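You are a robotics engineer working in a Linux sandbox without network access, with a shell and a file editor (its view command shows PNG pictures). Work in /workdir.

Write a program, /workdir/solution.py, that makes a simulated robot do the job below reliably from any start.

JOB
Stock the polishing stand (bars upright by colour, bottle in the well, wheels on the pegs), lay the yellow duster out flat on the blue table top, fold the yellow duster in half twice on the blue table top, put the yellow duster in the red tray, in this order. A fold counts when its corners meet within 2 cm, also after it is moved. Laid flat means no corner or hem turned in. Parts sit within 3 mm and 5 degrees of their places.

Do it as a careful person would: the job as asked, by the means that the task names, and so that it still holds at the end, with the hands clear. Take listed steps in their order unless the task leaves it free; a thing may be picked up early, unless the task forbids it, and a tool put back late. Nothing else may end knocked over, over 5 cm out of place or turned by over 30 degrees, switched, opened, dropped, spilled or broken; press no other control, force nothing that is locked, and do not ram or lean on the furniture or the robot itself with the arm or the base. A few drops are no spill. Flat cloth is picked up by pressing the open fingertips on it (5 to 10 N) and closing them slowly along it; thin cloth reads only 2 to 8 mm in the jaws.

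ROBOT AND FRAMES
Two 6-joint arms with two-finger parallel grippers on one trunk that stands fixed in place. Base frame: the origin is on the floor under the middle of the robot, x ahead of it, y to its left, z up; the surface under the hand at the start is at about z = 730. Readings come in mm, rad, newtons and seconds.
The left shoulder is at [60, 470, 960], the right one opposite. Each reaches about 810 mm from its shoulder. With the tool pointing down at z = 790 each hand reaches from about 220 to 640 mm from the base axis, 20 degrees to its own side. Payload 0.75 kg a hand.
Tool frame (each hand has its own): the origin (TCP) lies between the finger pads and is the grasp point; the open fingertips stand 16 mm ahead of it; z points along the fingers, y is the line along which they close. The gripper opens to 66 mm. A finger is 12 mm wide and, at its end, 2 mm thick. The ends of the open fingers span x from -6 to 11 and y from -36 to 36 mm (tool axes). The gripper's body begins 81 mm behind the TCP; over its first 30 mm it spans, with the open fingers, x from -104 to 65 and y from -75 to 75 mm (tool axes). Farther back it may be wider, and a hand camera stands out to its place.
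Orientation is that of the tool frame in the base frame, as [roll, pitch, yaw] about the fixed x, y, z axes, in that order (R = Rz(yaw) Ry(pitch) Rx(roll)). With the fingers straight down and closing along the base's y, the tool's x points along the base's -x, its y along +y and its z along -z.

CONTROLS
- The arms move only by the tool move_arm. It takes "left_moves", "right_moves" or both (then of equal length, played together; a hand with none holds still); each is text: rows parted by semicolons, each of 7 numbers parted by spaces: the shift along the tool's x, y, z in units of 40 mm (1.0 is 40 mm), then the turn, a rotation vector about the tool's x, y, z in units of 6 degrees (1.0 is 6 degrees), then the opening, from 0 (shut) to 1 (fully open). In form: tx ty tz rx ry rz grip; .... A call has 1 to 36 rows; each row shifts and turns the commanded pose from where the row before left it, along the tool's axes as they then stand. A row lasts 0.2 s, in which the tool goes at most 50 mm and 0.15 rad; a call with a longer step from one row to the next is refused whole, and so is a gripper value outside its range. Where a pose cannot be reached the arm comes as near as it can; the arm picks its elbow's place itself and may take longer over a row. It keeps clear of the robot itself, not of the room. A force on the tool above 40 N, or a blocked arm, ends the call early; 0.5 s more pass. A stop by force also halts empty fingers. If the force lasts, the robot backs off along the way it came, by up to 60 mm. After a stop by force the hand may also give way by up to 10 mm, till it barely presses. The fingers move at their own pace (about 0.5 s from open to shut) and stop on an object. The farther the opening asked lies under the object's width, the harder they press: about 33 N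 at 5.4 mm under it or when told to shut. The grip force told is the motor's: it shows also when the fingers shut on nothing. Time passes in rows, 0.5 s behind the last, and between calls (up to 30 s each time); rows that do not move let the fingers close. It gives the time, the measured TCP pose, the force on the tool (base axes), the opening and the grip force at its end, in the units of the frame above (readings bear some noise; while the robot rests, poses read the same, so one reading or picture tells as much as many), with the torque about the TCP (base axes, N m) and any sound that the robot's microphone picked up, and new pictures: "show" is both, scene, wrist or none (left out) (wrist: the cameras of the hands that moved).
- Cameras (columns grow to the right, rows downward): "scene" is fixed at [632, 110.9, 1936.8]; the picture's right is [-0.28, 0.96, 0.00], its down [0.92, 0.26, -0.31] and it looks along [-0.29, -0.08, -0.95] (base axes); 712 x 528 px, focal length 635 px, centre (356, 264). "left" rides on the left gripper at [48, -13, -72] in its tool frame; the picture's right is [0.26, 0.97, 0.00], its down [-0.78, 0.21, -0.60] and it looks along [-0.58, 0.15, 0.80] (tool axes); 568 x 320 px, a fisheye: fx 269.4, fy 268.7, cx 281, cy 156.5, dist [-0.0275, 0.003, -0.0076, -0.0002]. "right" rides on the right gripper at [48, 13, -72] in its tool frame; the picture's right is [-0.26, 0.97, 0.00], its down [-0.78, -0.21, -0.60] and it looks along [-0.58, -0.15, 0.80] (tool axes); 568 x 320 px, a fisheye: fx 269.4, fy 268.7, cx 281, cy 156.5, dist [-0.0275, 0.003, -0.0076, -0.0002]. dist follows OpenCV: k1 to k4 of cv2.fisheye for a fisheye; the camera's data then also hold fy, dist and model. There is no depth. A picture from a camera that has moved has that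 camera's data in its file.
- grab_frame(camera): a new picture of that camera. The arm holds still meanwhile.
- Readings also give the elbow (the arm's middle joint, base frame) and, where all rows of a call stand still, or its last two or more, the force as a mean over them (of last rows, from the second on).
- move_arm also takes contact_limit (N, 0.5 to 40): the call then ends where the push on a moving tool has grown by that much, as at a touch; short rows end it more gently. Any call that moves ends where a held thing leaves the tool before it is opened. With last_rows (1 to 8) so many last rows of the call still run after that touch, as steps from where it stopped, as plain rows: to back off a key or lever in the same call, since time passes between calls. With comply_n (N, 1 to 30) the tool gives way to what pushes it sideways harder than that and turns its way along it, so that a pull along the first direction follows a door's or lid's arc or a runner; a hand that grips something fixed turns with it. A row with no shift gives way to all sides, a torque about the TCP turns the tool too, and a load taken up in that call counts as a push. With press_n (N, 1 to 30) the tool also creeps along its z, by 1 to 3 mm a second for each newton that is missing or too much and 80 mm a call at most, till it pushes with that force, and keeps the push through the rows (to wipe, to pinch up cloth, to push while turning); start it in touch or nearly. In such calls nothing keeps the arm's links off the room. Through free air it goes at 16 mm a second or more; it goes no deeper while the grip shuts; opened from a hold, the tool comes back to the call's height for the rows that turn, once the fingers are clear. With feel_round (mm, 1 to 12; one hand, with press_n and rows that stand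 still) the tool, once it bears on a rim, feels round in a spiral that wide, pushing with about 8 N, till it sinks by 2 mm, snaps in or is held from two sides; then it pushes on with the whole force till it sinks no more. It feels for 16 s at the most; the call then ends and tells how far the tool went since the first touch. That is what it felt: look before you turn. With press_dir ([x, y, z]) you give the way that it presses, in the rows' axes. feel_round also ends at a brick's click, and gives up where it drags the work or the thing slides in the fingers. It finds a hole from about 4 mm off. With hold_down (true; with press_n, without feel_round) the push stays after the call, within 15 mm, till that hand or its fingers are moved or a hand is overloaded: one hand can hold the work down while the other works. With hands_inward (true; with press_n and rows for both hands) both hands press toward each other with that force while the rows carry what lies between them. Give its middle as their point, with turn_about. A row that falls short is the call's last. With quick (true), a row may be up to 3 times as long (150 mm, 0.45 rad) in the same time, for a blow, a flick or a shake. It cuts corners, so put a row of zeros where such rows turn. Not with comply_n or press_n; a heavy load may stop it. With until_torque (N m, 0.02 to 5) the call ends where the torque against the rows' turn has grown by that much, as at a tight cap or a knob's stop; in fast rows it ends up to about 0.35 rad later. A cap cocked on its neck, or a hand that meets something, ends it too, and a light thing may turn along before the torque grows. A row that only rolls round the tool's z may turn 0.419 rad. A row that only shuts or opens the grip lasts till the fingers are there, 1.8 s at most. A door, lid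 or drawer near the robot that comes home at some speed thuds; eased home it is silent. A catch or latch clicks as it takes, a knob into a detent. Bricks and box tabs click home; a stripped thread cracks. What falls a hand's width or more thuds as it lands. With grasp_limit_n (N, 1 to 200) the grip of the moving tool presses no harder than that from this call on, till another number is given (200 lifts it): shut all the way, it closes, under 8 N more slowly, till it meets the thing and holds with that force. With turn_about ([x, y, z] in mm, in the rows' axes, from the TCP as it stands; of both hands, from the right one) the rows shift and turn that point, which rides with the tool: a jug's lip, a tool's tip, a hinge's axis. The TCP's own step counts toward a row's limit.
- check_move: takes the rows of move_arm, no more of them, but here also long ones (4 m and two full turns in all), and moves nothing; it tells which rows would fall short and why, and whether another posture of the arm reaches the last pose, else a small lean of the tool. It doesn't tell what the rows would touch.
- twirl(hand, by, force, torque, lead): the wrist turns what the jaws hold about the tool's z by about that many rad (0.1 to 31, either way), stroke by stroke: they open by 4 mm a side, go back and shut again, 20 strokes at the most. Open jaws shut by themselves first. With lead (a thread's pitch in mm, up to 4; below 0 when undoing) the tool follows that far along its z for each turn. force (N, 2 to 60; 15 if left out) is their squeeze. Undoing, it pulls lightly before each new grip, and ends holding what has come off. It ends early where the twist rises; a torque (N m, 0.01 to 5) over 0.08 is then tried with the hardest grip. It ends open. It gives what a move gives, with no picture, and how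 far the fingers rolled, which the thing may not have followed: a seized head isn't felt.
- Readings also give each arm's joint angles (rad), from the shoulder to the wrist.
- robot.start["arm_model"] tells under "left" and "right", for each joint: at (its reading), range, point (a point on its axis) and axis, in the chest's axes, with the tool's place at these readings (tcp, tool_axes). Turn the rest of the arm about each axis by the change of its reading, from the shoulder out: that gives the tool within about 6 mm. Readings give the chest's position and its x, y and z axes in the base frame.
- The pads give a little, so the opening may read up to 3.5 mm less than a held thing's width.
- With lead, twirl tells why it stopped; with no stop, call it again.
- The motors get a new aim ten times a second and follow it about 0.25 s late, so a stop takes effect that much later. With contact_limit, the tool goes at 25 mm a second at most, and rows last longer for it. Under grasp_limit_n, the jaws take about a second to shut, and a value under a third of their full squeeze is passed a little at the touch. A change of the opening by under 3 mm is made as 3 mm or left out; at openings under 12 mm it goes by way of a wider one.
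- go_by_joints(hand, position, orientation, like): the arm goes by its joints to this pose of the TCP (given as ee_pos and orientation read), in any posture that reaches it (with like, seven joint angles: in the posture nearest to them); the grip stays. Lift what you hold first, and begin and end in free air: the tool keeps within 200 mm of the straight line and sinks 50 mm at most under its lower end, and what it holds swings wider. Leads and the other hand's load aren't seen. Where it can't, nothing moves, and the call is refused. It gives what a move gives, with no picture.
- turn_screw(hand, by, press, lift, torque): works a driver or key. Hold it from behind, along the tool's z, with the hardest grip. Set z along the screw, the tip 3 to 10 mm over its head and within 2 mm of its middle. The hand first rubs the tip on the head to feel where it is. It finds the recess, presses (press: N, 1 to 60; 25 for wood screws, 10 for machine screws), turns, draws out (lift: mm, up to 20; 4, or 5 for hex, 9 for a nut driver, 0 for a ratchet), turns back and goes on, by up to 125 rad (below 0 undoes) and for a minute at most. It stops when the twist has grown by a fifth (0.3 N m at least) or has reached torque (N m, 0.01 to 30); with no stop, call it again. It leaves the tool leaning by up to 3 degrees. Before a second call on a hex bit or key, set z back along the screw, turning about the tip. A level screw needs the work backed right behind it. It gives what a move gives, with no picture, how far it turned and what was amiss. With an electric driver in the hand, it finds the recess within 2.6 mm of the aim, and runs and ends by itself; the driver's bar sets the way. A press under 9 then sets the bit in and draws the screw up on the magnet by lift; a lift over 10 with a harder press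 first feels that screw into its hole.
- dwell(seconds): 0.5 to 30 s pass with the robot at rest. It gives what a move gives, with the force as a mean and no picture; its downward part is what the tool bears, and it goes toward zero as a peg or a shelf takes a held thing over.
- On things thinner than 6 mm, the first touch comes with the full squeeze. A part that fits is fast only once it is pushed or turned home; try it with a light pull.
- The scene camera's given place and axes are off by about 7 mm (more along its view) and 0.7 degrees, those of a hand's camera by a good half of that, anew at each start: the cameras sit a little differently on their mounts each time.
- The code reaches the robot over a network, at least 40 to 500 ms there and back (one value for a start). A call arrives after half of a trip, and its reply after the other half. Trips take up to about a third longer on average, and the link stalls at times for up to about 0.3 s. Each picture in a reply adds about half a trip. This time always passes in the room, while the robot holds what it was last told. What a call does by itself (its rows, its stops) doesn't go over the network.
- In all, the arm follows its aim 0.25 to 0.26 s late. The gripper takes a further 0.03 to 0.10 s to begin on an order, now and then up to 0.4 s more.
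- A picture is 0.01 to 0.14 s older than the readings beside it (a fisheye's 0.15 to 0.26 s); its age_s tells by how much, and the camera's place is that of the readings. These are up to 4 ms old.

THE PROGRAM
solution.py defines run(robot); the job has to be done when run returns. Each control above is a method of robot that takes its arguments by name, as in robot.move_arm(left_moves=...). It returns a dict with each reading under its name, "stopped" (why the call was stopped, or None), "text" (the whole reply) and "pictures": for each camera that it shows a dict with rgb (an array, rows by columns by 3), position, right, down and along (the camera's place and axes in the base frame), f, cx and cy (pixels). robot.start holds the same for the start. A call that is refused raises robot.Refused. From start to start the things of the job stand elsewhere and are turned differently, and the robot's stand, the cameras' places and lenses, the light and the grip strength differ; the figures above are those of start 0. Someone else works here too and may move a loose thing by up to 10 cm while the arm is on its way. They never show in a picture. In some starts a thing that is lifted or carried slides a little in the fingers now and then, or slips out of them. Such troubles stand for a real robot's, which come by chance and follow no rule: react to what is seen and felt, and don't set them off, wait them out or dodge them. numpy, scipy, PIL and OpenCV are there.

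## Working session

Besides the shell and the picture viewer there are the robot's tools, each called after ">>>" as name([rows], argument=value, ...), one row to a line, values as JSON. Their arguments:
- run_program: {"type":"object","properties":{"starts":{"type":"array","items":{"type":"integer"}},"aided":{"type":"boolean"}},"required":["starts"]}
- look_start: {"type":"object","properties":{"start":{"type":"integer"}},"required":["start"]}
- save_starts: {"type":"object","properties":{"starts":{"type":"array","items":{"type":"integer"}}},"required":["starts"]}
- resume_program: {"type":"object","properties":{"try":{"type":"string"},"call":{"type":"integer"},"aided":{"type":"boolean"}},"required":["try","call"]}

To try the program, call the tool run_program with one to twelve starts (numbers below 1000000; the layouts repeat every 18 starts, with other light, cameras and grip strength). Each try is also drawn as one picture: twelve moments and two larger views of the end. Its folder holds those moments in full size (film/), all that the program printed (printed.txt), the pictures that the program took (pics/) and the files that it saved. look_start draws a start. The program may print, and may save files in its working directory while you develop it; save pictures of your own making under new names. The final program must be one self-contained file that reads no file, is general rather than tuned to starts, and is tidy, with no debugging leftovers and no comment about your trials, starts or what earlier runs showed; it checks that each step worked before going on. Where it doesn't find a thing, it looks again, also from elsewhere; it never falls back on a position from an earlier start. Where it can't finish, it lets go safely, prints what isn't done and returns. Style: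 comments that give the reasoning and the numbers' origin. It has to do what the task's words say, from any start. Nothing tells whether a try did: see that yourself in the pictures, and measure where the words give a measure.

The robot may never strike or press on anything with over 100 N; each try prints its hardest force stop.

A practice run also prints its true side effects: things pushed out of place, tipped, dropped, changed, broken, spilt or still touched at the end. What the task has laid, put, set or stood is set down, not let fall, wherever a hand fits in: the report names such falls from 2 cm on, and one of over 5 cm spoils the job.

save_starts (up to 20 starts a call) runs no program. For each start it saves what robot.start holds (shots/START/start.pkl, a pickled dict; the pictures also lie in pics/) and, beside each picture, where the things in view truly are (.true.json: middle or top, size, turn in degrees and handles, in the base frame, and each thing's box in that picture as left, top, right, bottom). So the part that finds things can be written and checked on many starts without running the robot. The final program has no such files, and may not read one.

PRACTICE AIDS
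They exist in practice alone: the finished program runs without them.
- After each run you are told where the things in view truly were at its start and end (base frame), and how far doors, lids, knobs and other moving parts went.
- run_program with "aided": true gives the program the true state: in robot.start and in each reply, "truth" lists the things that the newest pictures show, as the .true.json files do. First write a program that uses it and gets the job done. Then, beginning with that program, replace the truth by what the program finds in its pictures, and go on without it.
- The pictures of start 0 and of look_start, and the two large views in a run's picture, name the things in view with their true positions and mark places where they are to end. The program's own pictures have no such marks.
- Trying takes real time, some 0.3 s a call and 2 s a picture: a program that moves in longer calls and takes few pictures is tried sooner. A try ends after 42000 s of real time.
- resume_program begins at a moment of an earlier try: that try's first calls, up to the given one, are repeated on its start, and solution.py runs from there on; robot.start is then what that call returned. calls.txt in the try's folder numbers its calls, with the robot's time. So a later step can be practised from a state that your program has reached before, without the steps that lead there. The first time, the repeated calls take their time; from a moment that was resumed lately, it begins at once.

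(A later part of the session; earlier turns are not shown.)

```bash
cd /workdir && cat sim/cl.py; sed -n 1,40p sim/r5.py; grep -n "^def " dev/exp.py
```

```text
"""my own rough model of the duster (numpy, guessed parameters) and two floating hands; mm, vertex mass 1"""
import os; os.environ['OMP_NUM_THREADS']=os.environ['OPENBLAS_NUM_THREADS']='1'
import sys; sys.path.insert(0,'/workdir/dev')
import numpy as np, time, cv2, scipy.sparse as sp
from scipy.spatial.transform import Rotation
N=13; NV=N*N; G=9810.
def cr(u,v): return u[:,[1,2,0]]*v[:,[2,0,1]]-u[:,[2,0,1]]*v[:,[1,2,0]]
def dot(u,v): return np.einsum('ij,ij->i',u,v)
FV=np.array([(x,side*out,16-up) for side in (1,-1) for up in (0,75) for x in (-1.4-0.19*up,8.2+0.15*up) for out in (0,2+0.45*up)]); FS=np.repeat([1,-1],8)
FQ=[(0,1,3,2),(0,2,6,4),(1,3,7,5),(0,1,5,4),(2,3,7,6)]
FT=np.array([t for a,b,c,d in FQ for t in ((a,b,c),(a,c,d))]); FE=np.array([(0,1),(1,3),(3,2),(2,0),(0,4),(1,5),(2,6),(3,7)])
DEF=dict(dt=0.0008,mut=0.4,muc=0.5,muf=1.0,c=22.,yld=45.,tray=(400,425),ks=0.25,kd=0.25,kc=1.,air=0.5,b=0.,thick=2.5)
class Sim:
    def __init__(s,**k):
        P=s.P={**DEF,**k}; h=292/(N-1); g=(np.arange(N)-6)*h; s.x0=np.array([(x,y,0) for x in g for y in g])/1000
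        s.tri=np.array([t for i in range(N-1) for j in range(N-1) for a in [i*N+j] for t in ((a,a+N,a+N+1),(a,a+N+1,a+1))]); E={}
        for t in s.tri:
            for i in range(3): E[t[i],t[(i+1)%3]]=t[(i+2)%3]
        s.H=np.array([(a,b,c,E[b,a]) for (a,b),c in E.items() if a<b and (b,a) in E]); s.E=np.array(sorted({tuple(sorted(e)) for e in E})); ne=len(s.E)
        s.D=sp.csr_matrix((np.tile([-1.,1],ne),s.E.ravel(),np.arange(ne+1)*2),(ne,NV)); s.DT=s.D.T.tocsr(); s.L0=np.linalg.norm(s.D@s.x0,axis=1)*1000; s.L=s.L0.copy()
        s.ke=np.where(s.L0>h*1.1,P['kd'],P['ks'])
        L=np.linalg.norm(s.x0[s.H[:,0]]-s.x0[s.H[:,1]],axis=1)*1000; s.k=P['c']**3*G/h**2*L*L/(h*h)*2*P['dt']**2; s.rest=np.zeros(len(L)); s.th=np.zeros(len(L)); s.idx=(s.H.T[:,:,None]*3+np.arange(3)).ravel()
        tx,ty=P['tray']; rim=np.array([(tx+a*102.5,ty+b*102.5,z) for z in (-5,24) for a,b in ((1,1),(-1,1),(-1,-1),(1,-1))]); o=NV+32
        s.x=np.vstack([s.x0*1000,np.zeros((32,3)),rim]); s.v=np.zeros_like(s.x)      # v: mm per step
        s.AT=np.vstack([s.tri,*[FT+NV+8*i for i in range(4)],[(o+a,o+b,o+c) for i in range(4) for j in [(i+1)%4] for a,b,c in ((i,j,j+4),(i,j+4,i+4))]])
        s.AE=np.vstack([s.E,*[FE+NV+8*i for i in range(4)],[(o+4+i,o+4+(i+1)%4) for i in range(4)]]); V=np.arange(len(s.x))
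        s.okVT=~(V[:,None,None]==s.AT).any(2)&((V[:,None]<NV)|(s.AT[:,0]<NV))
        s.okEE=~(s.E[:,None,:,None]==s.AE[None,:,None,:]).any((2,3))&(np.arange(ne)[:,None]<np.arange(len(s.AE)))
        s.aim={}; s.ext={}; s.kick=0; s.pins={}; s.ids=np.zeros(0,int); s.n=s.T=np.zeros((0,3)); s.xb=None; s.count=0; s.TT=np.zeros((NV,2)); s.fb=0
        for n,y in (('left',1),('right',-1)): s.put(n,np.array([0,1000.*y,500]),np.eye(3),66)
    def X(s): return s.x[:NV].copy()
    def setX(s,X): s.x[:NV]=X; s.v[:]=0; s.xb=None; s.L=np.linalg.norm(s.D@X,axis=1)
    def bend(s):
        a,b,c,d=(s.x[s.H[:,i]] for i in range(4)); e=b-a; ca=c-a; da=d-a; n1=cr(e,ca); n2=cr(da,e); l2=dot(e,e); l=np.sqrt(l2)
        th=np.arctan2(dot(cr(n2,n1),e)/l,dot(n1,n2)); dth=(th-s.th+np.pi)%(2*np.pi)-np.pi; s.th=th=s.th+dth
        y=np.radians(s.P['yld']); s.rest=np.clip(s.rest,np.minimum(th,3.1)-y,np.maximum(th,-3.1)+y)
        T=-s.k*(th-s.rest+s.P['b']*th+dth*1.5+6*(th-th.clip(-3.04,3.04)))
        g1=n1*(T*l/np.maximum(dot(n1,n1),5e4))[:,None]; g2=n2*(T*l/np.maximum(dot(n2,n2),5e4))[:,None]; gb=-(dot(ca,e)/l2)[:,None]*g1-(dot(da,e)/l2)[:,None]*g2
        s.fb=np.bincount(s.idx,np.concatenate([-g1-g2-gb,gb,g1,g2]).ravel(),3*NV).reshape(-1,3)-s.v[:NV]*s.P['air']*s.P['dt']; s.fb[:,2]-=G*s.P['dt']**2*(1-s.kick)
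    def broad(s):
        x=s.x.astype(np.float32); s.xb=s.x.copy(); m=7; T=x[s.AT]; lo,hi=T.min(1)-m,T.max(1)+m; ok=s.okVT.copy()
        for k in range(3): ok&=(x[:,None,k]>lo[:,k])&(x[:,None,k]<hi[:,k])
        s.vt=np.nonzero(ok); T=x[s.AE]; lo,hi=T.min(1)-m/2,T.max(1)+m/2; ok=s.okEE.copy(); ne=len(s.E)
        for k in range(3): ok&=(hi[:ne,None,k]>lo[:,k])&(lo[:ne,None,k]<hi[:,k])
        i,j=np.nonzero(ok); a=x[s.E[i,0]]; u=x[s.E[i,1]]-a; c=x[s.AE[j,0]]; w=x[s.AE[j,1]]-c; r=a-c; A,B,C,D,E=dot(u,u),dot(u,w),dot(w,w),dot(u,r),dot(w,r)
        p=((B*E-C*D)/(A*C-B*B+1)).clip(0,1); q=((B*p+E)/C).clip(0,1); p=((B*q-D)/A).clip(0,1); d=r+p[:,None]*u-q[:,None]*w; k=dot(d,d)<m*m; s.ee=i[k],j[k]
    def narrow(s):
        x=s.x
        if s.xb is None or np.abs(x-s.xb).max()>3.5: s.broad()
        i,j=s.vt; t=s.AT[j]; a=x[t[:,0]]; u=x[t[:,1]]-a; w=x[t[:,2]]-a; r=x[i]-a; A,B,C,D,E=dot(u,u),dot(u,w),dot(w,w),dot(u,r),dot(w,r); det=A*C-B*B+1e-6
        p=(C*D-B*E)/det; q=(A*E-B*D)/det; k=np.flatnonzero((p>-.02)&(q>-.02)&(p+q<1.02)); p,q=p[k],q[k]
        I1=np.c_[i[k],t[k]]; W1=np.c_[np.ones(len(k)),p+q-1,-p,-q]; n1=cr(u[k],w[k]); id1=i[k]*1000+j[k]
        i,j=s.ee; a=x[s.E[i,0]]; u=x[s.E[i,1]]-a; c=x[s.AE[j,0]]; w=x[s.AE[j,1]]-c; r=a-c; A,B,C,D,E=dot(u,u),dot(u,w),dot(w,w),dot(u,r),dot(w,r); det=A*C-B*B+1e-6
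        p=(B*E-C*D)/det; q=(A*E-B*D)/det; k=np.flatnonzero((p>0)&(p<1)&(q>0)&(q<1)&(det>0.06*A*C)); p,q=p[k],q[k]
        I=np.vstack([I1,np.c_[s.E[i[k]],s.AE[j[k]]]]); W=np.vstack([W1,np.c_[1-p,p,q-1,-q]]); n=np.vstack([n1,cr(u[k],w[k])]); ids=np.r_[id1,1000000+i[k]*1000+j[k]]
        n/=np.sqrt(dot(n,n))[:,None]+1e-9; gap=dot(n,np.einsum('ij,ijk->ik',W,x[I])); sign=np.sign(gap); T=np.zeros_like(n)
        if len(s.ids):
            at=np.searchsorted(s.ids,ids).clip(0,len(s.ids)-1); old=s.ids[at]==ids; sign[old]=np.sign(dot(s.n[at[old]],n[old])); T[old]=s.T[at[old]]
        gap*=sign; k=(gap<5)&(gap>-2.5); I,W=I[k],W[k]; s.n=(n*sign[:,None])[k]; s.ids=ids[k]; s.T=T[k]; rigid=(I>=NV).any(1)
        s.W=sp.csr_matrix((W.ravel(),I.ravel(),np.arange(len(I)+1)*4),(len(I),len(x))); s.WT=s.W.T
        s.thick=np.where(rigid,1.0,s.P['thick']); s.mu=np.where((I>=NV+32).any(1),s.P.get('mur',s.P['mut']),np.where(rigid,s.P['muf'],s.P['muc']))
        aW=np.abs(W)*(I<NV); load=np.bincount(I.ravel(),(aW*aW.sum(1)[:,None]).ravel(),len(x)); s.kk=np.minimum(0.2,0.9/(load[I].max(1,initial=0)+1e-6))[:,None]
    def step(s):
        P=s.P; x,v=s.x,s.v; s.count+=1
        if s.xb is None or s.count>=s.next: s.narrow(); s.next=s.count+int(np.clip(1.2/(np.abs(v).max()+1e-6),3,24))
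        if s.count%3==0: s.bend()
        e=s.D@x[:NV]; L=np.sqrt(dot(e,e)); dl=L-s.L0; f=s.fb-s.DT@(e*((s.ke*np.maximum(dl,dl*P['kc'])+0.08*(L-s.L))/L)[:,None]); s.L=L
        if len(s.ids):
            u=s.W@v; un=dot(u,s.n); pen=s.thick-dot(s.W@x,s.n); Nf=np.maximum(0,pen-0.5*un)*(pen>0); ut=u-un[:,None]*s.n; T=s.T+ut
            T*=np.minimum(1,s.mu*Nf/(np.sqrt(dot(T,T))+1e-12))[:,None]; f+=(s.WT@(s.kk*(Nf[:,None]*s.n-1.5*T+0.5*s.T)))[:NV]; s.T=T
        pen=1.25-x[:NV,2]; Nf=np.maximum(0,pen-0.7*v[:NV,2])*(pen>0); T=s.TT+v[:NV,:2]; T*=np.minimum(1,P['mut']*Nf/(np.hypot(T[:,0],T[:,1])+1e-12))[:,None]; f[:,2]+=0.25*Nf; f[:,:2]-=0.15*(1.7*T-0.7*s.TT); s.TT=T
        v[:NV]+=f
        for n,(vs,W,Wi,A) in s.pins.items():
            h=s.sl(n); v[vs]+=(Wi@(0.25*(A@x[h]-W@x[vs])+0.6*(A@v[h]-W@v[vs]))).clip(-1.5,1.5)
        x+=v
    def sl(s,n): o=NV+16*(n=='right'); return slice(o,o+16)
    def fix(s,n,items):
        if not items: s.pins.pop(n,None); return
        vs=np.unique([s.tri[t] for t,*_ in items]); W=np.zeros((len(items),len(vs))); A=np.zeros((len(items),16))
        for i,(t,b,loc,side) in enumerate(items):
            W[i,np.searchsorted(vs,s.tri[t])]=b
            for k,sd in enumerate((1,-1)): A[i,8*k:8*k+8]=np.r_[loc,1]@np.linalg.pinv(np.c_[FV[8*k:8*k+8],np.ones(8)])*(0.5 if side==0 else side==sd)
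        s.pins[n]=vs,W,W.T@np.linalg.inv(W@W.T+0.05*np.eye(len(W))),A
    def cast(s,o,u):
        """(distance, triangle, weights) of the layers on a line"""
        T=s.X()[s.tri]; A=np.stack([T[:,1]-T[:,0],T[:,2]-T[:,0],np.tile(-u,(len(T),1))],2); ok=np.abs(np.linalg.det(A))>1; A[~ok]=np.eye(3)
        r=np.linalg.solve(A,(o-T[:,0])[...,None])[...,0]; hit=ok&(r[:,0]>=0)&(r[:,1]>=0)&(r[:,:2].sum(1)<1)
        return sorted([(r[t,2],t,(1-r[t,0]-r[t,1],r[t,0],r[t,1])) for t in np.flatnonzero(hit)],key=lambda h:h[0])
    def under(s,n,p,R,w):
        out=[]
        for side in (1,-1):
            for x in (-1.4,8.2):
                o=p+R@(x,side*(w/2+1),16); o[2]=0; out.append((side,o,s.cast(o,np.array([0,0,1.]))))
        return out
    def clamp(s,n):
        p,R,w=s.hand(n); items=[]; layers=0; s.ext.pop(n,0)
        for x,z in ((-1.4,14),(8.2,14),(3.4,6),(3.4,-2),(11,-12)):
            hits=[h for h in s.cast(p+R@(x,0,z),R[:,1]) if abs(h[0])<w/2+3]; layers=max(layers,len(hits))
            items+=[(t,b,(x,(i-(len(hits)-1)/2)*2.4,z),0) for i,(_,t,b) in enumerate(hits)]
        s.fix(n,items); return layers
    def hand(s,n): a=s.aim[n]; return a[0]*1000,a[1],a[2]*1000
    def verts(s,p,R,w,n=None): return (FV+np.outer(FS*w/2,(0,1,0))+np.outer(2.5*(FS==s.ext.get(n,0)),(0,0,1)))@R.T+p
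    def put(s,n,p,R,w): s.aim[n]=[p/1000,R.copy(),w/1000]; s.x[s.sl(n)]=s.verts(p,R,w); s.v[s.sl(n)]=0; s.xb=None
    def row(s,goals,T=0.2):
        m=max(1,round(T/0.04)); k=int(T/m/s.P['dt']); was={n:s.verts(*s.hand(n),n) for n in s.aim}
        for n,(p,R,w) in goals.items(): s.aim[n]=[p/1000,R.copy(),w/1000]
        for j in range(m):
            for n in s.aim: s.v[s.sl(n)]=(was[n]+(j+1)/m*(s.verts(*s.hand(n),n)-was[n])-s.x[s.sl(n)])/k*(0.27 if s.lag and n in s.pins else 1)
            s.next=0
            for i in range(k): s.step()
        s.v[NV:]=0
    lag=False
    def save(s): return dict(x=s.X(),rest=s.rest.copy(),th=s.th.copy())
    def load(s,S): s.setX(S['x']); s.rest=S['rest'].copy(); s.th=S['th'].copy(); s.pins={}; s.ids=np.zeros(0,int)
    def corners(s): return s.X()[[0,N*(N-1),N*N-1,N-1]]
"""fold 1 onto the rim on the model"""
from r1 import *
import os
H=lib.HALF
LAYS={'now':[(155,H+14,25),(155,H-7,25),None,(94,110,25),(61,81,25),(28,48,25),(3,23,25),(0,20,25)],
 'step':[(155,H+14,25),(155,H-7,25),None,(140,120,25),(82,116,25),(52,94,25),(25,62,25),(3,25,25),(0,20,25)],
 'zip':[(155,H+14,25),(155,H-7,45),None,(110,112,50),(70,85,50),(35,52,45),(3,23,30),(0,20,25)],
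 'go':[(165,H+14,25),(165,H+4,25),None,(94,110,25),(61,81,25),(28,48,25),(3,23,25),(0,20,25)],
}
def hung(k):
    g=np.random.default_rng(k); mu=round(g.uniform(.6,1.1),2); P=dict(c=round(g.uniform(15,21)),yld=85,mut=mu,muc=mu,mur=round(g.uniform(.35,.8),2),thick=2.2); r=Rig('163_start109/ck249.pkl',**P); w,s=r.w,r.s; r.park()
    F=r.F=s.x0*1000@rot_z(k%2*np.pi/2).T; u=np.abs(F[:,0]); end=np.array([322,w.tray.p[1]-105+24-H+g.uniform(-3,3)]); s.th[:]=0; s.rest=g.normal(0,14*DEG,len(s.rest))
    for a in np.linspace(0,1.5,5): s.setX(np.c_[F[:,0]*np.cos(a),F[:,1],-u*np.sin(a)]); s.bend()
    s.setX(np.c_[np.sign(F[:,0])*np.interp(u,(0,24,48),(0,1.4,3)),F[:,1],-u]+(end[0]+70,end[1]-50,H+26+13)); s.bend(); w.rolls=dict(left=0,right=0)
    for a,sd in zip(w.arms,(1,-1)):
        q=max(reaching(a,np.r_[end+(70,-50+sd*133),730+H+26],-sd*np.pi/2,0),key=lambda q:min(.1,a.room(q))-.01*abs(1+q.R[2,2])); r.fly(a,q,opening=0); s.put(a.name,q.p-Z,q.R,5.5); s.clamp(a.name); r.held[a.name]=5.5; a.width=3
    s.P['air']=15; s.row({},0.6); s.P['air']=.5; r.end=end; return r,P
def trial(k,name,film):
    r,P=hung(k); w=r.w; r.view=dict(az=75,el=20,scale=1.3,centre=np.r_[r.end+(90,110),85],size=(300,260)); r.every=2 if film is not None else 0
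    L=LAYS[name]; i=L.index(None); last=(*((tips(w.left)+tips(w.right))/2),0)
    for part,speed in ((L[:i],15),(L[i+1:],22)):
        S=paced([last,*((*at(r.end+(q[0],q[3] if len(q)>3 else 0),q[1]+q[2]/2),q[2]/266) for q in part)],speed); last=S[-1]; r.film=[]
        with contextlib.redirect_stdout(io.StringIO()): w.bear({a:w.carried(a,[reaching(a,q[:3]+sd*133*np.array((0,np.cos(q[3]),np.sin(q[3]))),-sd*np.pi/2,0) for q in S],0) for a,sd in zip(w.arms,(1,-1))})
    X=r.s.X(); v=lambda a,b:X[norm(r.F[:,:2]-(a,b)).argmin()]; f=lambda d:','.join('%d'%x for x in d)
    if film is not None: film+=r.film[:5]
    return P,'%s R %s L %s'%(name,f(v(146,-146)-v(-146,-146)),f(v(146,146)-v(-146,146)))
if __name__=='__main__':
    film=[] if len(sys.argv)>3 else None
    for k in eval(sys.argv[1]):
        o=[trial(k,n,film) for n in sys.argv[2].split(',')]; P=o[0][0]; print(k,P['c'],P['mut'],P['mur'],' | '.join(x[1] for x in o),round(time.time()-T0),flush=True)
    if film: show(film,10,.5,out='/workdir/v/%s.png'%sys.argv[3])
1:def queued():
```

```bash
cd /workdir; cat sim/r1.py | head -30; cat dev/exp.py dev/main_k5.py; ls dev/main_*
```

```text
"""plan R on the model"""
from rig import *
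import io,contextlib,pickle,json
lib.peek=lambda *a:None; lib.cloth_in=lambda c,h:c; Cloth.view=property(lambda c:c)
def strip(k,ck='163_start109/ck249.pkl'):
    g=np.random.default_rng(k); mu=round(g.uniform(.55,.9),2)+.5*(k>11); P=dict(c=[13,14,15,16,17,18,16,18,20,22,24,26][k//2],yld=85,mut=mu,muc=mu,b=0.,thick=2.2); r=Rig(ck,**P); w,s=r.w,r.s; w.settle=lambda *a:0; r.park()
    F=s.x0*1000@rot_z(k%2*np.pi/2).T; x0=max(322,w.tray.p[0]-100)-13; rim=w.tray.p[1]-105; oh=g.uniform(21,27); t=146-F[:,1]   # t from the left end
    z=np.interp(t,(0,oh+6,oh+75),(27,27,0)); y=rim+oh-t+np.interp(t,(oh+6,oh+75),(0,5.5)); u=np.abs(F[:,0])
    X=np.c_[x0+u,y,z+1.4+np.where(u<1,1.5,3.0*(F[:,0]>0))]; 
    s.th[:]=0
    for a in np.linspace(0,3.0,8):
        s.setX(np.c_[np.where(F[:,0]>0,-u*np.cos(a),u),F[:,1],np.where(F[:,0]>0,u*np.sin(a),0)]); s.bend()
    s.setX(X); s.bend(); s.rest+=g.normal(0,8*DEG,len(s.rest)); s.P['air']=20; s.row({},0.5); s.P['air']=.5; r.F=F
    return r,P
def state(r):
    r.park(); r.s.row({},0.4); X=r.s.X(); F=r.F; at_=lambda a,b:X[norm(F[:,:2]-(a,b)).argmin()]; C=r.s.corners()
    return dict(gap=round(norm(C[:,None]-C).max()),M=np.round(at_(0,146)-at_(0,-146)).astype(int).tolist(),L4=np.round(at_(-146,146)-at_(-146,-146)).astype(int).tolist(),L3=np.round(at_(146,146)-at_(-146,-146)).astype(int).tolist())
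if __name__=='__main__':
    film=[]
    for k in eval(sys.argv[1]):
        r,P=strip(k); w=r.w; r.every=7; r.view=dict(az=20,el=30,scale=1.2,centre=np.array([390,100,50]))
        try: w.fold_second(w.duster())
        except Lost: print('lost')
        print(P,state(r),time.time()-T0); r.snap(); film+=r.film[1::1][:7]+r.film[-1:]
    show(film,8,0.48,out='/workdir/v/%s.png'%sys.argv[2])
def queued():
    lines = open('/workdir/dev/queue.txt').read().strip().split('\n')
    open('/workdir/dev/queue.txt', 'w').write('\n'.join(lines[1:]) + '\n'); note('JOB', lines[0]); return lines[0]
def run(robot):
    w = restore(Folder, robot, resumed(robot))
    try:
        job = queued(); cloth = rel(w, 'start')
        exec(job, globals(), dict(w=w, c=cloth))
    except Exception:
        note(traceback.format_exc()[-260:])
dev/main_c1.py
dev/main_c2.py
dev/main_cal.py
dev/main_d1.py
dev/main_d2.py
dev/main_d3.py
dev/main_d4.py
dev/main_e1.py
dev/main_e2.py
dev/main_e3.py
dev/main_e4.py
dev/main_f1.py
dev/main_fr.py
dev/main_g.py
dev/main_g1.py
dev/main_g2.py
dev/main_g3.py
dev/main_g4.py
dev/main_h.py
dev/main_h1.py
dev/main_h2.py
dev/main_h3.py
dev/main_k1.py
dev/main_k2.py
dev/main_k3.py
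dev/main_k4.py
dev/main_k5.py
dev/main_p1.py
dev/main_p2.py
dev/main_p3.py
dev/main_s1.py
dev/main_w1.py
```

```bash
cd /workdir/dev && cat > t110.py <<'E'
"""absolute corner motion in F2 and tray"""
import re,glob,ast,numpy as np,pickle,sys
def C(d,l):
    v=pickle.load(open(d+'/v%03d.pkl'%int(l[1:].split()[0]),'rb')); return np.array([t for t in v['truth'] if t['name']=='yellow duster'][0]['own_corners'])-(0,0,730)
rows=[]; f=lambda a:','.join('%3d'%round(x) for x in a)
for d in sorted(glob.glob('/workdir/runs/16[2-9]_*')+glob.glob('/workdir/runs/17[0-9]_*')):
    try: L=open(d+'/out.txt').read().split('\n')
    except: continue
    for i,l in enumerate(L):
        if '] overhang' in l:
            f1=[x for x in L[:i] if re.search('= (fold_first|_ordered)',x)]
            g=[x for x in L[i:i+6] if '] grip' in x]; f2=[x for x in L[i:i+16] if '= fold_second' in x]; la=[x for x in L[i:i+8] if '] laid' in x]
            if not f1 or not f2 or not g or not la: continue
            a,b=C(d,f1[-1]),C(d,f2[0]); o=np.argsort(a[:,1]); R=o[:2][np.argsort(a[o[:2],2])]; Lf=o[2:][np.argsort(b[o[2:],2])]
            if np.linalg.norm(b[:,None]-b,axis=2).max()>70: continue
            rows.append((float(l.split('overhang')[1].split()[0]),d.split('/')[-1][:3]+'_'+d.split('start')[1],'skew %5s'%l.split()[-1],g[0].split('] ')[1][5:].replace('depth ','').replace('last ',''),'len %d'%(a[Lf,1].max()-a[R,1].min()),'| drag',f((b-a)[R[0],:2]),f((b-a)[R[1],:2]),'| top-R0',f(b[Lf[0]]-a[R].mean(0)),' ',f(b[Lf[1]]-a[R].mean(0)),la[0].split('laid')[1][5:]))
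for r in sorted(rows): print('%.0f'%r[0],*r[1:])
E
python3 t110.py
```

```text
13 163_120 skew -24.56 2.30 7.70 -12 len 280 | drag  -3, -6  -5, -6 | top-R0  28,  2, -1    24,  8, 19  [ 1.3  8.  -8.5]
15 165_158 skew  8.20 2.30 7.29 22 len 275 | drag  -2, -6   0, -6 | top-R0 -25,-19,  1    -5,-21, 11  [ 1.1  9.6 -7.6]
17 163_120 skew -6.84 2.50 11.57 -10 len 287 | drag  -1, -2  -2, -1 | top-R0   6, 10,  9     1, -4, 17  [ 3.3  8.1 -6.7]
18 163_112 skew -6.27 2.40 11.06 10 len 279 | drag  -4, -2  -4, -2 | top-R0   3, -8, -2    -1,  4,  4  [ 0.4  7.8 -7.4]
18 163_120 skew  0.51 2.40 10.99 -8 len 288 | drag   3, -8   5, -9 | top-R0   3,-25,  4    -6, -2, 14  [ 4.6  6.8 -7.8]
21 164_134 skew -2.87 2.30 14.63 24 len 280 | drag  -3, -6  -3, -6 | top-R0   8,-12,  2   -11, -1,  4  [ 3.1  9.  -6.6]
22 163_113 skew -8.12 2.40 13.71 -10 len 277 | drag  -2, -5  -2, -5 | top-R0   3,-15, -2    -5,-10, 21  [ 1.   6.8 -9.2]
22 163_123 skew  2.83 2.30 15.98 -8 len 286 | drag   2, -7   1, -8 | top-R0   4,-12,  6    -2, -9,  9  [ 2.3  6.8 -6.6]
23 165_157 skew  0.94 2.40 17.27 16 len 286 | drag   2, -2   2, -2 | top-R0   3, -1, 10    -1,  2, 16  [ 2.6  8.7 -7.4]
23 163_110 skew  3.48 2.30 16.05 16 len 285 | drag  -2, -1   1,  1 | top-R0  -4, -9,  2   -14, 15, 12  [-1.1  7.5 -8. ]
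24 163_118 skew  4.65 2.40 17.39 6 len 282 | drag   0,  0   7, -1 | top-R0  -5, -6, -4   -29, 27, 14  [ 1.7  7.1 -8.3]
24 164_138 skew  3.00 2.50 16.50 -6 len 283 | drag   3, -3   5,-10 | top-R0   2, -4,  9     8,-13,  9  [ 3.4  5.6 -7.3]
24 164_126 skew  4.32 2.30 16.46 -2 len 285 | drag   0,  1   5,  0 | top-R0   2,-16, -1    -4, -6,  1  [ 1.5  5.9 -7.5]
24 165_146 skew  0.58 2.50 17.44 16 len 293 | drag   1, -1   2,  0 | top-R0  14,-14, -3    12,-16,  9  [ 4.1  7.6 -6.5]
24 163_121 skew  0.27 2.40 17.67 16 len 287 | drag  -1,  0  -1,  0 | top-R0   1,  0, 13    -2,  4, 13  [ 1.2  8.5 -7.2]
24 165_151 skew  2.09 2.30 16.82 4 len 283 | drag   2, -2  16, -4 | top-R0   4,-16, -7     0,  0, -3  [ 4.6  4.9 -8.4]
24 164_128 skew -0.89 7.60 15.93 16 len 275 | drag  -2,  5  -2,  2 | top-R0   2, -8,  9     8,-16, 11  [  1.2   6.1 -10.3]
24 166_176 skew  6.52 10.20 16.88 24 len 283 | drag   0,  1   1,  3 | top-R0  -2, -4,  0   -14,  1, 18  [-1.4  7.4 -8.8]
24 163_113 skew  0.03 2.40 16.99 -6 len 289 | drag   0, -3  -1, -3 | top-R0   2, -5, -2   -10, -5,  1  [ 2.9  5.8 -7.9]
25 163_108 skew  2.61 2.30 18.10 0 len 284 | drag   1, -1   2, -1 | top-R0  -8,-10, 11    -6, -6, 13  [ 1.6  7.8 -5.8]
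25 163_109 skew -0.73 2.30 18.39 -6 len 288 | drag   1,  2   0,  2 | top-R0   4, -3,  0     0,  1,  2  [ 2.9  8.  -9.3]
25 163_112 skew  2.87 2.40 18.34 14 len 287 | drag   0,  2   1,  0 | top-R0  -2,-14, -3   -41, -2, 21  [ 3.1  7.3 -3.1]
25 163_115 skew  3.01 2.30 18.92 6 len 279 | drag   0, -1   3, -2 | top-R0  -4,-11,  2    -7,  4,  6  [ 1.2  7.3 -8. ]
26 163_109 skew  6.95 2.30 18.72 -4 len 290 | drag  -2,  2   0, -5 | top-R0  -2,-13,  3   -10,  3,  7  [ 3.3  6.7 -8.1]
26 164_132 skew  1.16 2.20 17.90 18 len 289 | drag  -2, -1   0,  0 | top-R0  -4, -2,  0    -9,  6,  0  [-0.2  6.9 -7.6]
26 163_115 skew -1.42 2.50 19.36 8 len 289 | drag   5,  1   2,  1 | top-R0 -10,  6,  4     4,  8, 12  [ 0.8  8.1 -8.3]
26 163_109 skew  2.04 2.30 20.76 -4 len 290 | drag -12, -7 -10, -9 | top-R0   0, -6, 10    -8,-22, 12  [ 3.6  8.1 -7.6]
26 163_123 skew 10.54 2.50 20.08 -6 len 286 | drag   9, -5   3,  0 | top-R0 -10,-16,  8   -20,  0, 32  [ 1.2  6.5 -5.9]
27 163_123 skew  4.08 2.30 20.52 -6 len 285 | drag  -8, -7  -7, -8 | top-R0  -8, -6,  3    -5,-22,  3  [ 2.7  8.5 -7.1]
27 163_115 skew  6.18 11.30 18.74 8 len 284 | drag  -1,  3  10,  1 | top-R0  -1,-25, -9   -13,-16, -4  [ 1.2  5.5 -4.9]
27 163_112 skew  2.48 9.50 18.69 14 len 286 | drag  -1,  6  -1,  6 | top-R0   2,-20, -3   -14,  6, 21  [ 1.8  7.7 -7.3]
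27 166_163 skew  0.37 2.50 20.36 -8 len 286 | drag   1,  7   0,  7 | top-R0  -1,-12, 12    -6,-16, 12  [ 1.9  5.1 -4.5]
29 163_116 skew -0.91 2.30 23.08 28 len 287 | drag  -1, -2  -1, -2 | top-R0  -3, 13,  0    -3, -3,  0  [-0.  10.5 -5. ]
32 166_170 skew  1.10 4.20 25.50 26 len 288 | drag  -1,  2   1,  3 | top-R0  -3,-20,  4   -15, -2, 22  [  0.2   9.7 -10.6]
```

```bash
cd /workdir/dev && cat > t111.py <<'E'
"""flat state against the outcome"""
import re,glob,ast,numpy as np,pickle,sys
def C(d,l):
    v=pickle.load(open(d+'/v%03d.pkl'%int(l[1:].split()[0]),'rb')); return np.array([t for t in v['truth'] if t['name']=='yellow duster'][0]['own_corners'])-(0,0,730)
rows=[]; f=lambda a:','.join('%3d'%round(x) for x in a); G=lambda b:round(np.linalg.norm(b[:,None]-b,axis=2).max())
for d in sorted(glob.glob('/workdir/runs/%s_*'%(sys.argv[1] if len(sys.argv)>1 else '16[3-9]'))):
    try: L=open(d+'/out.txt').read().split('\n')
    except: continue
    I=[i for i,l in enumerate(L) if l.endswith('] FLAT')]
    for n,(i,j) in enumerate(zip(I,I[1:]+[len(L)])):
        a=C(d,L[i]); loc=a[:,:2]-a[:,:2].mean(0); o=[np.argmax(loc@s) for s in ((-1,-1),(1,-1),(1,1),(-1,1))]
        S=[[x for x in L[i:j] if re.search(p,x)] for p in ('= (fold_first|_ordered)','= fold_second','= into_tray')]
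        if not S[0]: continue
        b=C(d,S[0][-1])[o]; t='%s #%d type%d z %s diag %d %d| F1 %s  %s'%(d.split('/')[-1][:3]+'_'+d.split('start')[1],n,o[3]%2,f(a[o,2]),np.linalg.norm(a[o[0],:2]-a[o[2],:2]),np.linalg.norm(a[o[1],:2]-a[o[3],:2]),f(b[1]-b[0]),f(b[3]-b[2]))
        for s in S[1:]:
            if s: b=C(d,s[-1])[o]; t+=' | %d/%d'%(G(b),G(b[:,:2]))
        if S[1]: t+='  '+'  '.join(f(x) for x in b[1:]-b[0])
        rows.append((o[3]%2,n>0,t))
for r in sorted(rows): print(r[2])
E
python3 t111.py
```

```text
163_109 #0 type0 z   1,  1,  1,  1 diag 405 412| F1   7, -6,  5   -5,  4, -3 | 13/10 | 15/14    6, -6,  3    5, -6, 10    4,  8,  7
163_113 #0 type0 z   2,  4,  8,  1 diag 404 415| F1  11, -6,  2  -15,  9, -2 | 15/14 | 13/12    8, -6,  0    5, -6,  2   -2,  1,  5
163_120 #0 type0 z   1,  2, 23, 16 diag 383 410| F1  11,-10,  2    3, 38,  4 | 40/37    9,-10,  0   37,  3,  0   33,  9, 20
163_121 #0 type0 z   1,  1,  4,  1 diag 408 411| F1   8, -5,  2   -7,  2, -7 | 15/9 | 29/28    7, -4,  2    4, 18, 11    3, 24,  9
164_129 #0 type0 z   3,  3,  1, 34 diag 261 140| F1   0,  0,  0  -124,-111, 33 | 262/262 | 262/262    0,  0,  0   87,247, -2  -37,136, 31
165_146 #0 type0 z  17, 10, 11,  1 diag 399 414| F1  33,-36,  2   -6, 11,-11 | 49/49 | 14/10    4, -9,  1    4, -4,  3    1, -1, 12
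165_157 #0 type0 z   1,  2,  6,  2 diag 409 413| F1   8, -4,  1   -5,  4,-11 | 18/9 | 20/18    8,  1,  1   -2,  8,  9   -4, 15,  9
165_158 #0 type0 z  21,  2,  4,  4 diag 403 413| F1  10,-42,  8   -6, 14,  3 | 44/44 | 40/40  -10,-17,  3  -40, -4,  4  -27, -4, 10
166_163 #0 type0 z   5,  1,  1,  2 diag 412 413| F1   8,  1,  1   -4,  8, -2 | 27/25 | 18/9    5, -2,  2   -1, -4, 17   -3, -6, 17
166_172 #0 type0 z   1,  1, 17,  2 diag 403 415| F1   3,  2,  2    5, -1,-22 | 165/165    3,  1,  2   -8, 32, 16   55,156,  1
166_174 #0 type0 z  23,  5,  2,  1 diag 401 416| F1   6, -1,  8   -3,  2, -8 | 186/186    6, -1,  6  -11,  9, 27   41,181, -2
163_110 #1 type0 z   6,  6, 10, 11 diag 389 409| F1   4,-20,  9  -64, 34,-14
163_112 #2 type0 z   8, 12,  1,  8 diag 394 403| F1  10, -7,  6    7,  5,  1 | 151/151 | 154/154    9, -7,  6  -39,139,  2   33, 54,  1
163_113 #1 type0 z   4,  6, 19,  4 diag 398 413| F1  16, -2,  4   -4, 23,-12 | 25/17 | 23/19   14, -5,  0   18, -5,  1   14, 12, 13
163_113 #2 type0 z   4, 15, 16,  1 diag 398 403| F1   7,  5, 17   -5,  9, -2 | 132/131 | 134/134    6,  5, 16  -50,124,  5   27, 58, -6
163_115 #2 type0 z   1,  1,  1,  8 diag 401 408| F1  23,  3,  0    6,  7, -3 | 25/24 | 33/29   18,  3,  0   11, 24, 11   17, 24, 16
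163_120 #1 type0 z   1,  7,  3,  1 diag 388 410| F1   8, -9,  6   -9, 21, -4 | 22/16 | 21/17    7, -6,  6   13, 10,  4   12,  5, 17
163_123 #1 type0 z   9,  6,  1,  1 diag 406 401| F1   9, -4,  0   -5,  3,  1 | 13/10 | 16/15    9, -1,  0    7, -1,  6    4, 13,  6
163_123 #2 type0 z  15,  6, 10,  1 diag 385 408| F1  14,-13,  9  -10,  9,-21 | 44/31    8, -8,  5  -12,-18, 13  -22, -1, 37
163_108 #0 type1 z   1,  6,  2,  1 diag 410 411| F1   1,  1,  6   -1, -2, -4 | 20/15 | 23/21    1, -1,  7  -10, -8, 17    0, 11,  8
163_110 #0 type1 z   1, 11,  2, 15 diag 408 388| F1  -5,  6, 11  -16, -8,-14 | 31/26 | 34/29    0, 10,  8   -2,  1,  8  -16, 24, 18
163_112 #0 type1 z   1,  2,  8,  1 diag 405 412| F1  16,  1,  5  -26, -9, -1 | 16/16 | 28/28   15,  5,  0   19,  2,  1   22, 17,  6
163_115 #0 type1 z   2, 20,  1,  4 diag 408 398| F1  -8, -2, 20  -10, -4, -9 | 29/29 | 21/20    2, -3,  7   -6,-18,  6  -10,  2, 12
163_116 #0 type1 z   1,  3,  1,  1 diag 412 407| F1   4,  4,  3   -4, -9,  1 | 18/17 | 31/31    1,  2,  3   -1, 12,  4    0, 31,  4
163_118 #0 type1 z   1,  1,  2,  1 diag 377 407| F1 -28,-11,-10  -27, 17,-17
163_123 #0 type1 z   2,  8,  1,  1 diag 405 411| F1   8, -1,  8  -11, -7,  0 | 19/17 | 19/19    7, -3,  3    4, -7,  8    4, 12,  6
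164_126 #0 type1 z   1, 16,  1,  1 diag 413 410| F1   2, -1, 16   -7, -7, -5 | 19/17 | 16/16    6,  0,  7    0,-15,  6   -6, -5,  7
164_128 #0 type1 z  10,  1,  1,  1 diag 412 406| F1   7,  3,  4  -64, -8,  9 | 27/24 | 19/15    5, -2,  2   15, -3, 11    7,  5, 10
164_132 #0 type1 z  15,  3,  1,  1 diag 405 408| F1  -2, -3, 13  -10,  1, -2 | 12/11 | 11/11    0, -2,  3   -3, -4,  6   -7,  6,  6
164_134 #0 type1 z   1,  2,  1,  1 diag 411 401| F1   8, -6,  2  -29,-14, -5 | 22/22 | 28/28    6, -6,  1   14, -7,  3   -1, 17,  5
164_137 #0 type1 z   6,  1,  1,  5 diag 414 407| F1  12, 11,  0   -4, -7, -7
164_138 #0 type1 z   5,  1,  1,  1 diag 415 401| F1   0, 10,  2   -6, -5, -4 | 13/11 | 21/20    1, -1,  1    3, -4, 13    1, 16,  8
165_144 #0 type1 z   1,  1,  3, 15 diag 409 401| F1   2,  1,  0   -2,  0, -2 | 88/87 | 73/73    1, -1,  1  -17, 70,  7  -16, 18, 15
165_151 #0 type1 z   1, 20,  2,  1 diag 412 400| F1  -9,  4, 18   -1, -5, -7 | 17/16 | 17/17    0, -1, 11   -9,-10,  9   -8,  7, 10
165_154 #0 type1 z   5,  1,  1, 15 diag 416 397| F1   1,  2,  2   -6, -1,  0
165_161 #0 type1 z   1,  1,  1,  1 diag 406 406| F1 -31,-18, -4   -7, 15,-13 | 203/203  -31,-17, -4  -23, 13,  2    4,183, -4
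166_169 #0 type1 z   1,  5,  1, 12 diag 413 409| F1   0,  1,  6   -4,  1, -4 | 194/194    1,  1,  5   -5, -2,  9   25,190,  9
166_170 #0 type1 z   1,  3,  1, 11 diag 412 408| F1  -2,  2,  1  -29,-17,-11 | 30/24 | 27/21   -1,  1,  2   -7,-11, 18  -14,  9, 21
166_176 #0 type1 z   6,  8,  1, 25 diag 409 396| F1 -19,-12, -2  -16,  5,-27 | 34/26 | 33/26  -23,-13, -1  -16,-10,  3  -25, -1, 21
163_109 #1 type1 z   4, 12,  3,  4 diag 412 383| F1  -7, 17, 13   -7, -7, -4 | 24/22 | 29/27  -13, 24,  7   -4,  8, 12   -1, 24, 17
163_109 #2 type1 z   7, 10,  3,  1 diag 409 391| F1  15, 22, 10  -11, -8, -7 | 25/23 | 25/24   14, 18, 10    6,  6,  9   -2, 24,  8
163_110 #2 type1 z   1, 14, 16,  6 diag 403 376| F1  -5, 18,  9   -7, 35, 27
163_112 #1 type1 z  10,  1,  7,  7 diag 405 402| F1   4,  3,  2  -33,-12, -9 | 40/31    4,  3,  0    5,-25, -1  -11,  2, 23
163_112 #3 type1 z   5,  1, 12, 16 diag 410 399| F1   2,  5,  2  -49,-10, -5 | 49/43 | 50/44    0,  0,  1   -2, -9,  1  -41, 12, 24
163_115 #1 type1 z   1, 10,  7,  1 diag 410 401| F1   0,  8, 11  -10, -1,-16 | 17/15 | 25/22    0, 18,  7   -5,  8,  5  -12, 19, 12
163_118 #1 type1 z   5, 15,  7, 25 diag 413 386| F1  -4,  2, 15  -15, -7,-30 | 49/43 | 58/53    4, 14,  5   -7, 11,  3  -29, 44, 24
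163_120 #2 type1 z   1,  6,  1, 13 diag 405 387| F1   6, 10,  8   -8,-14, -9 | 27/25 | 34/31    8,  8,  8    3, -3, 13   -9, 26, 20
```

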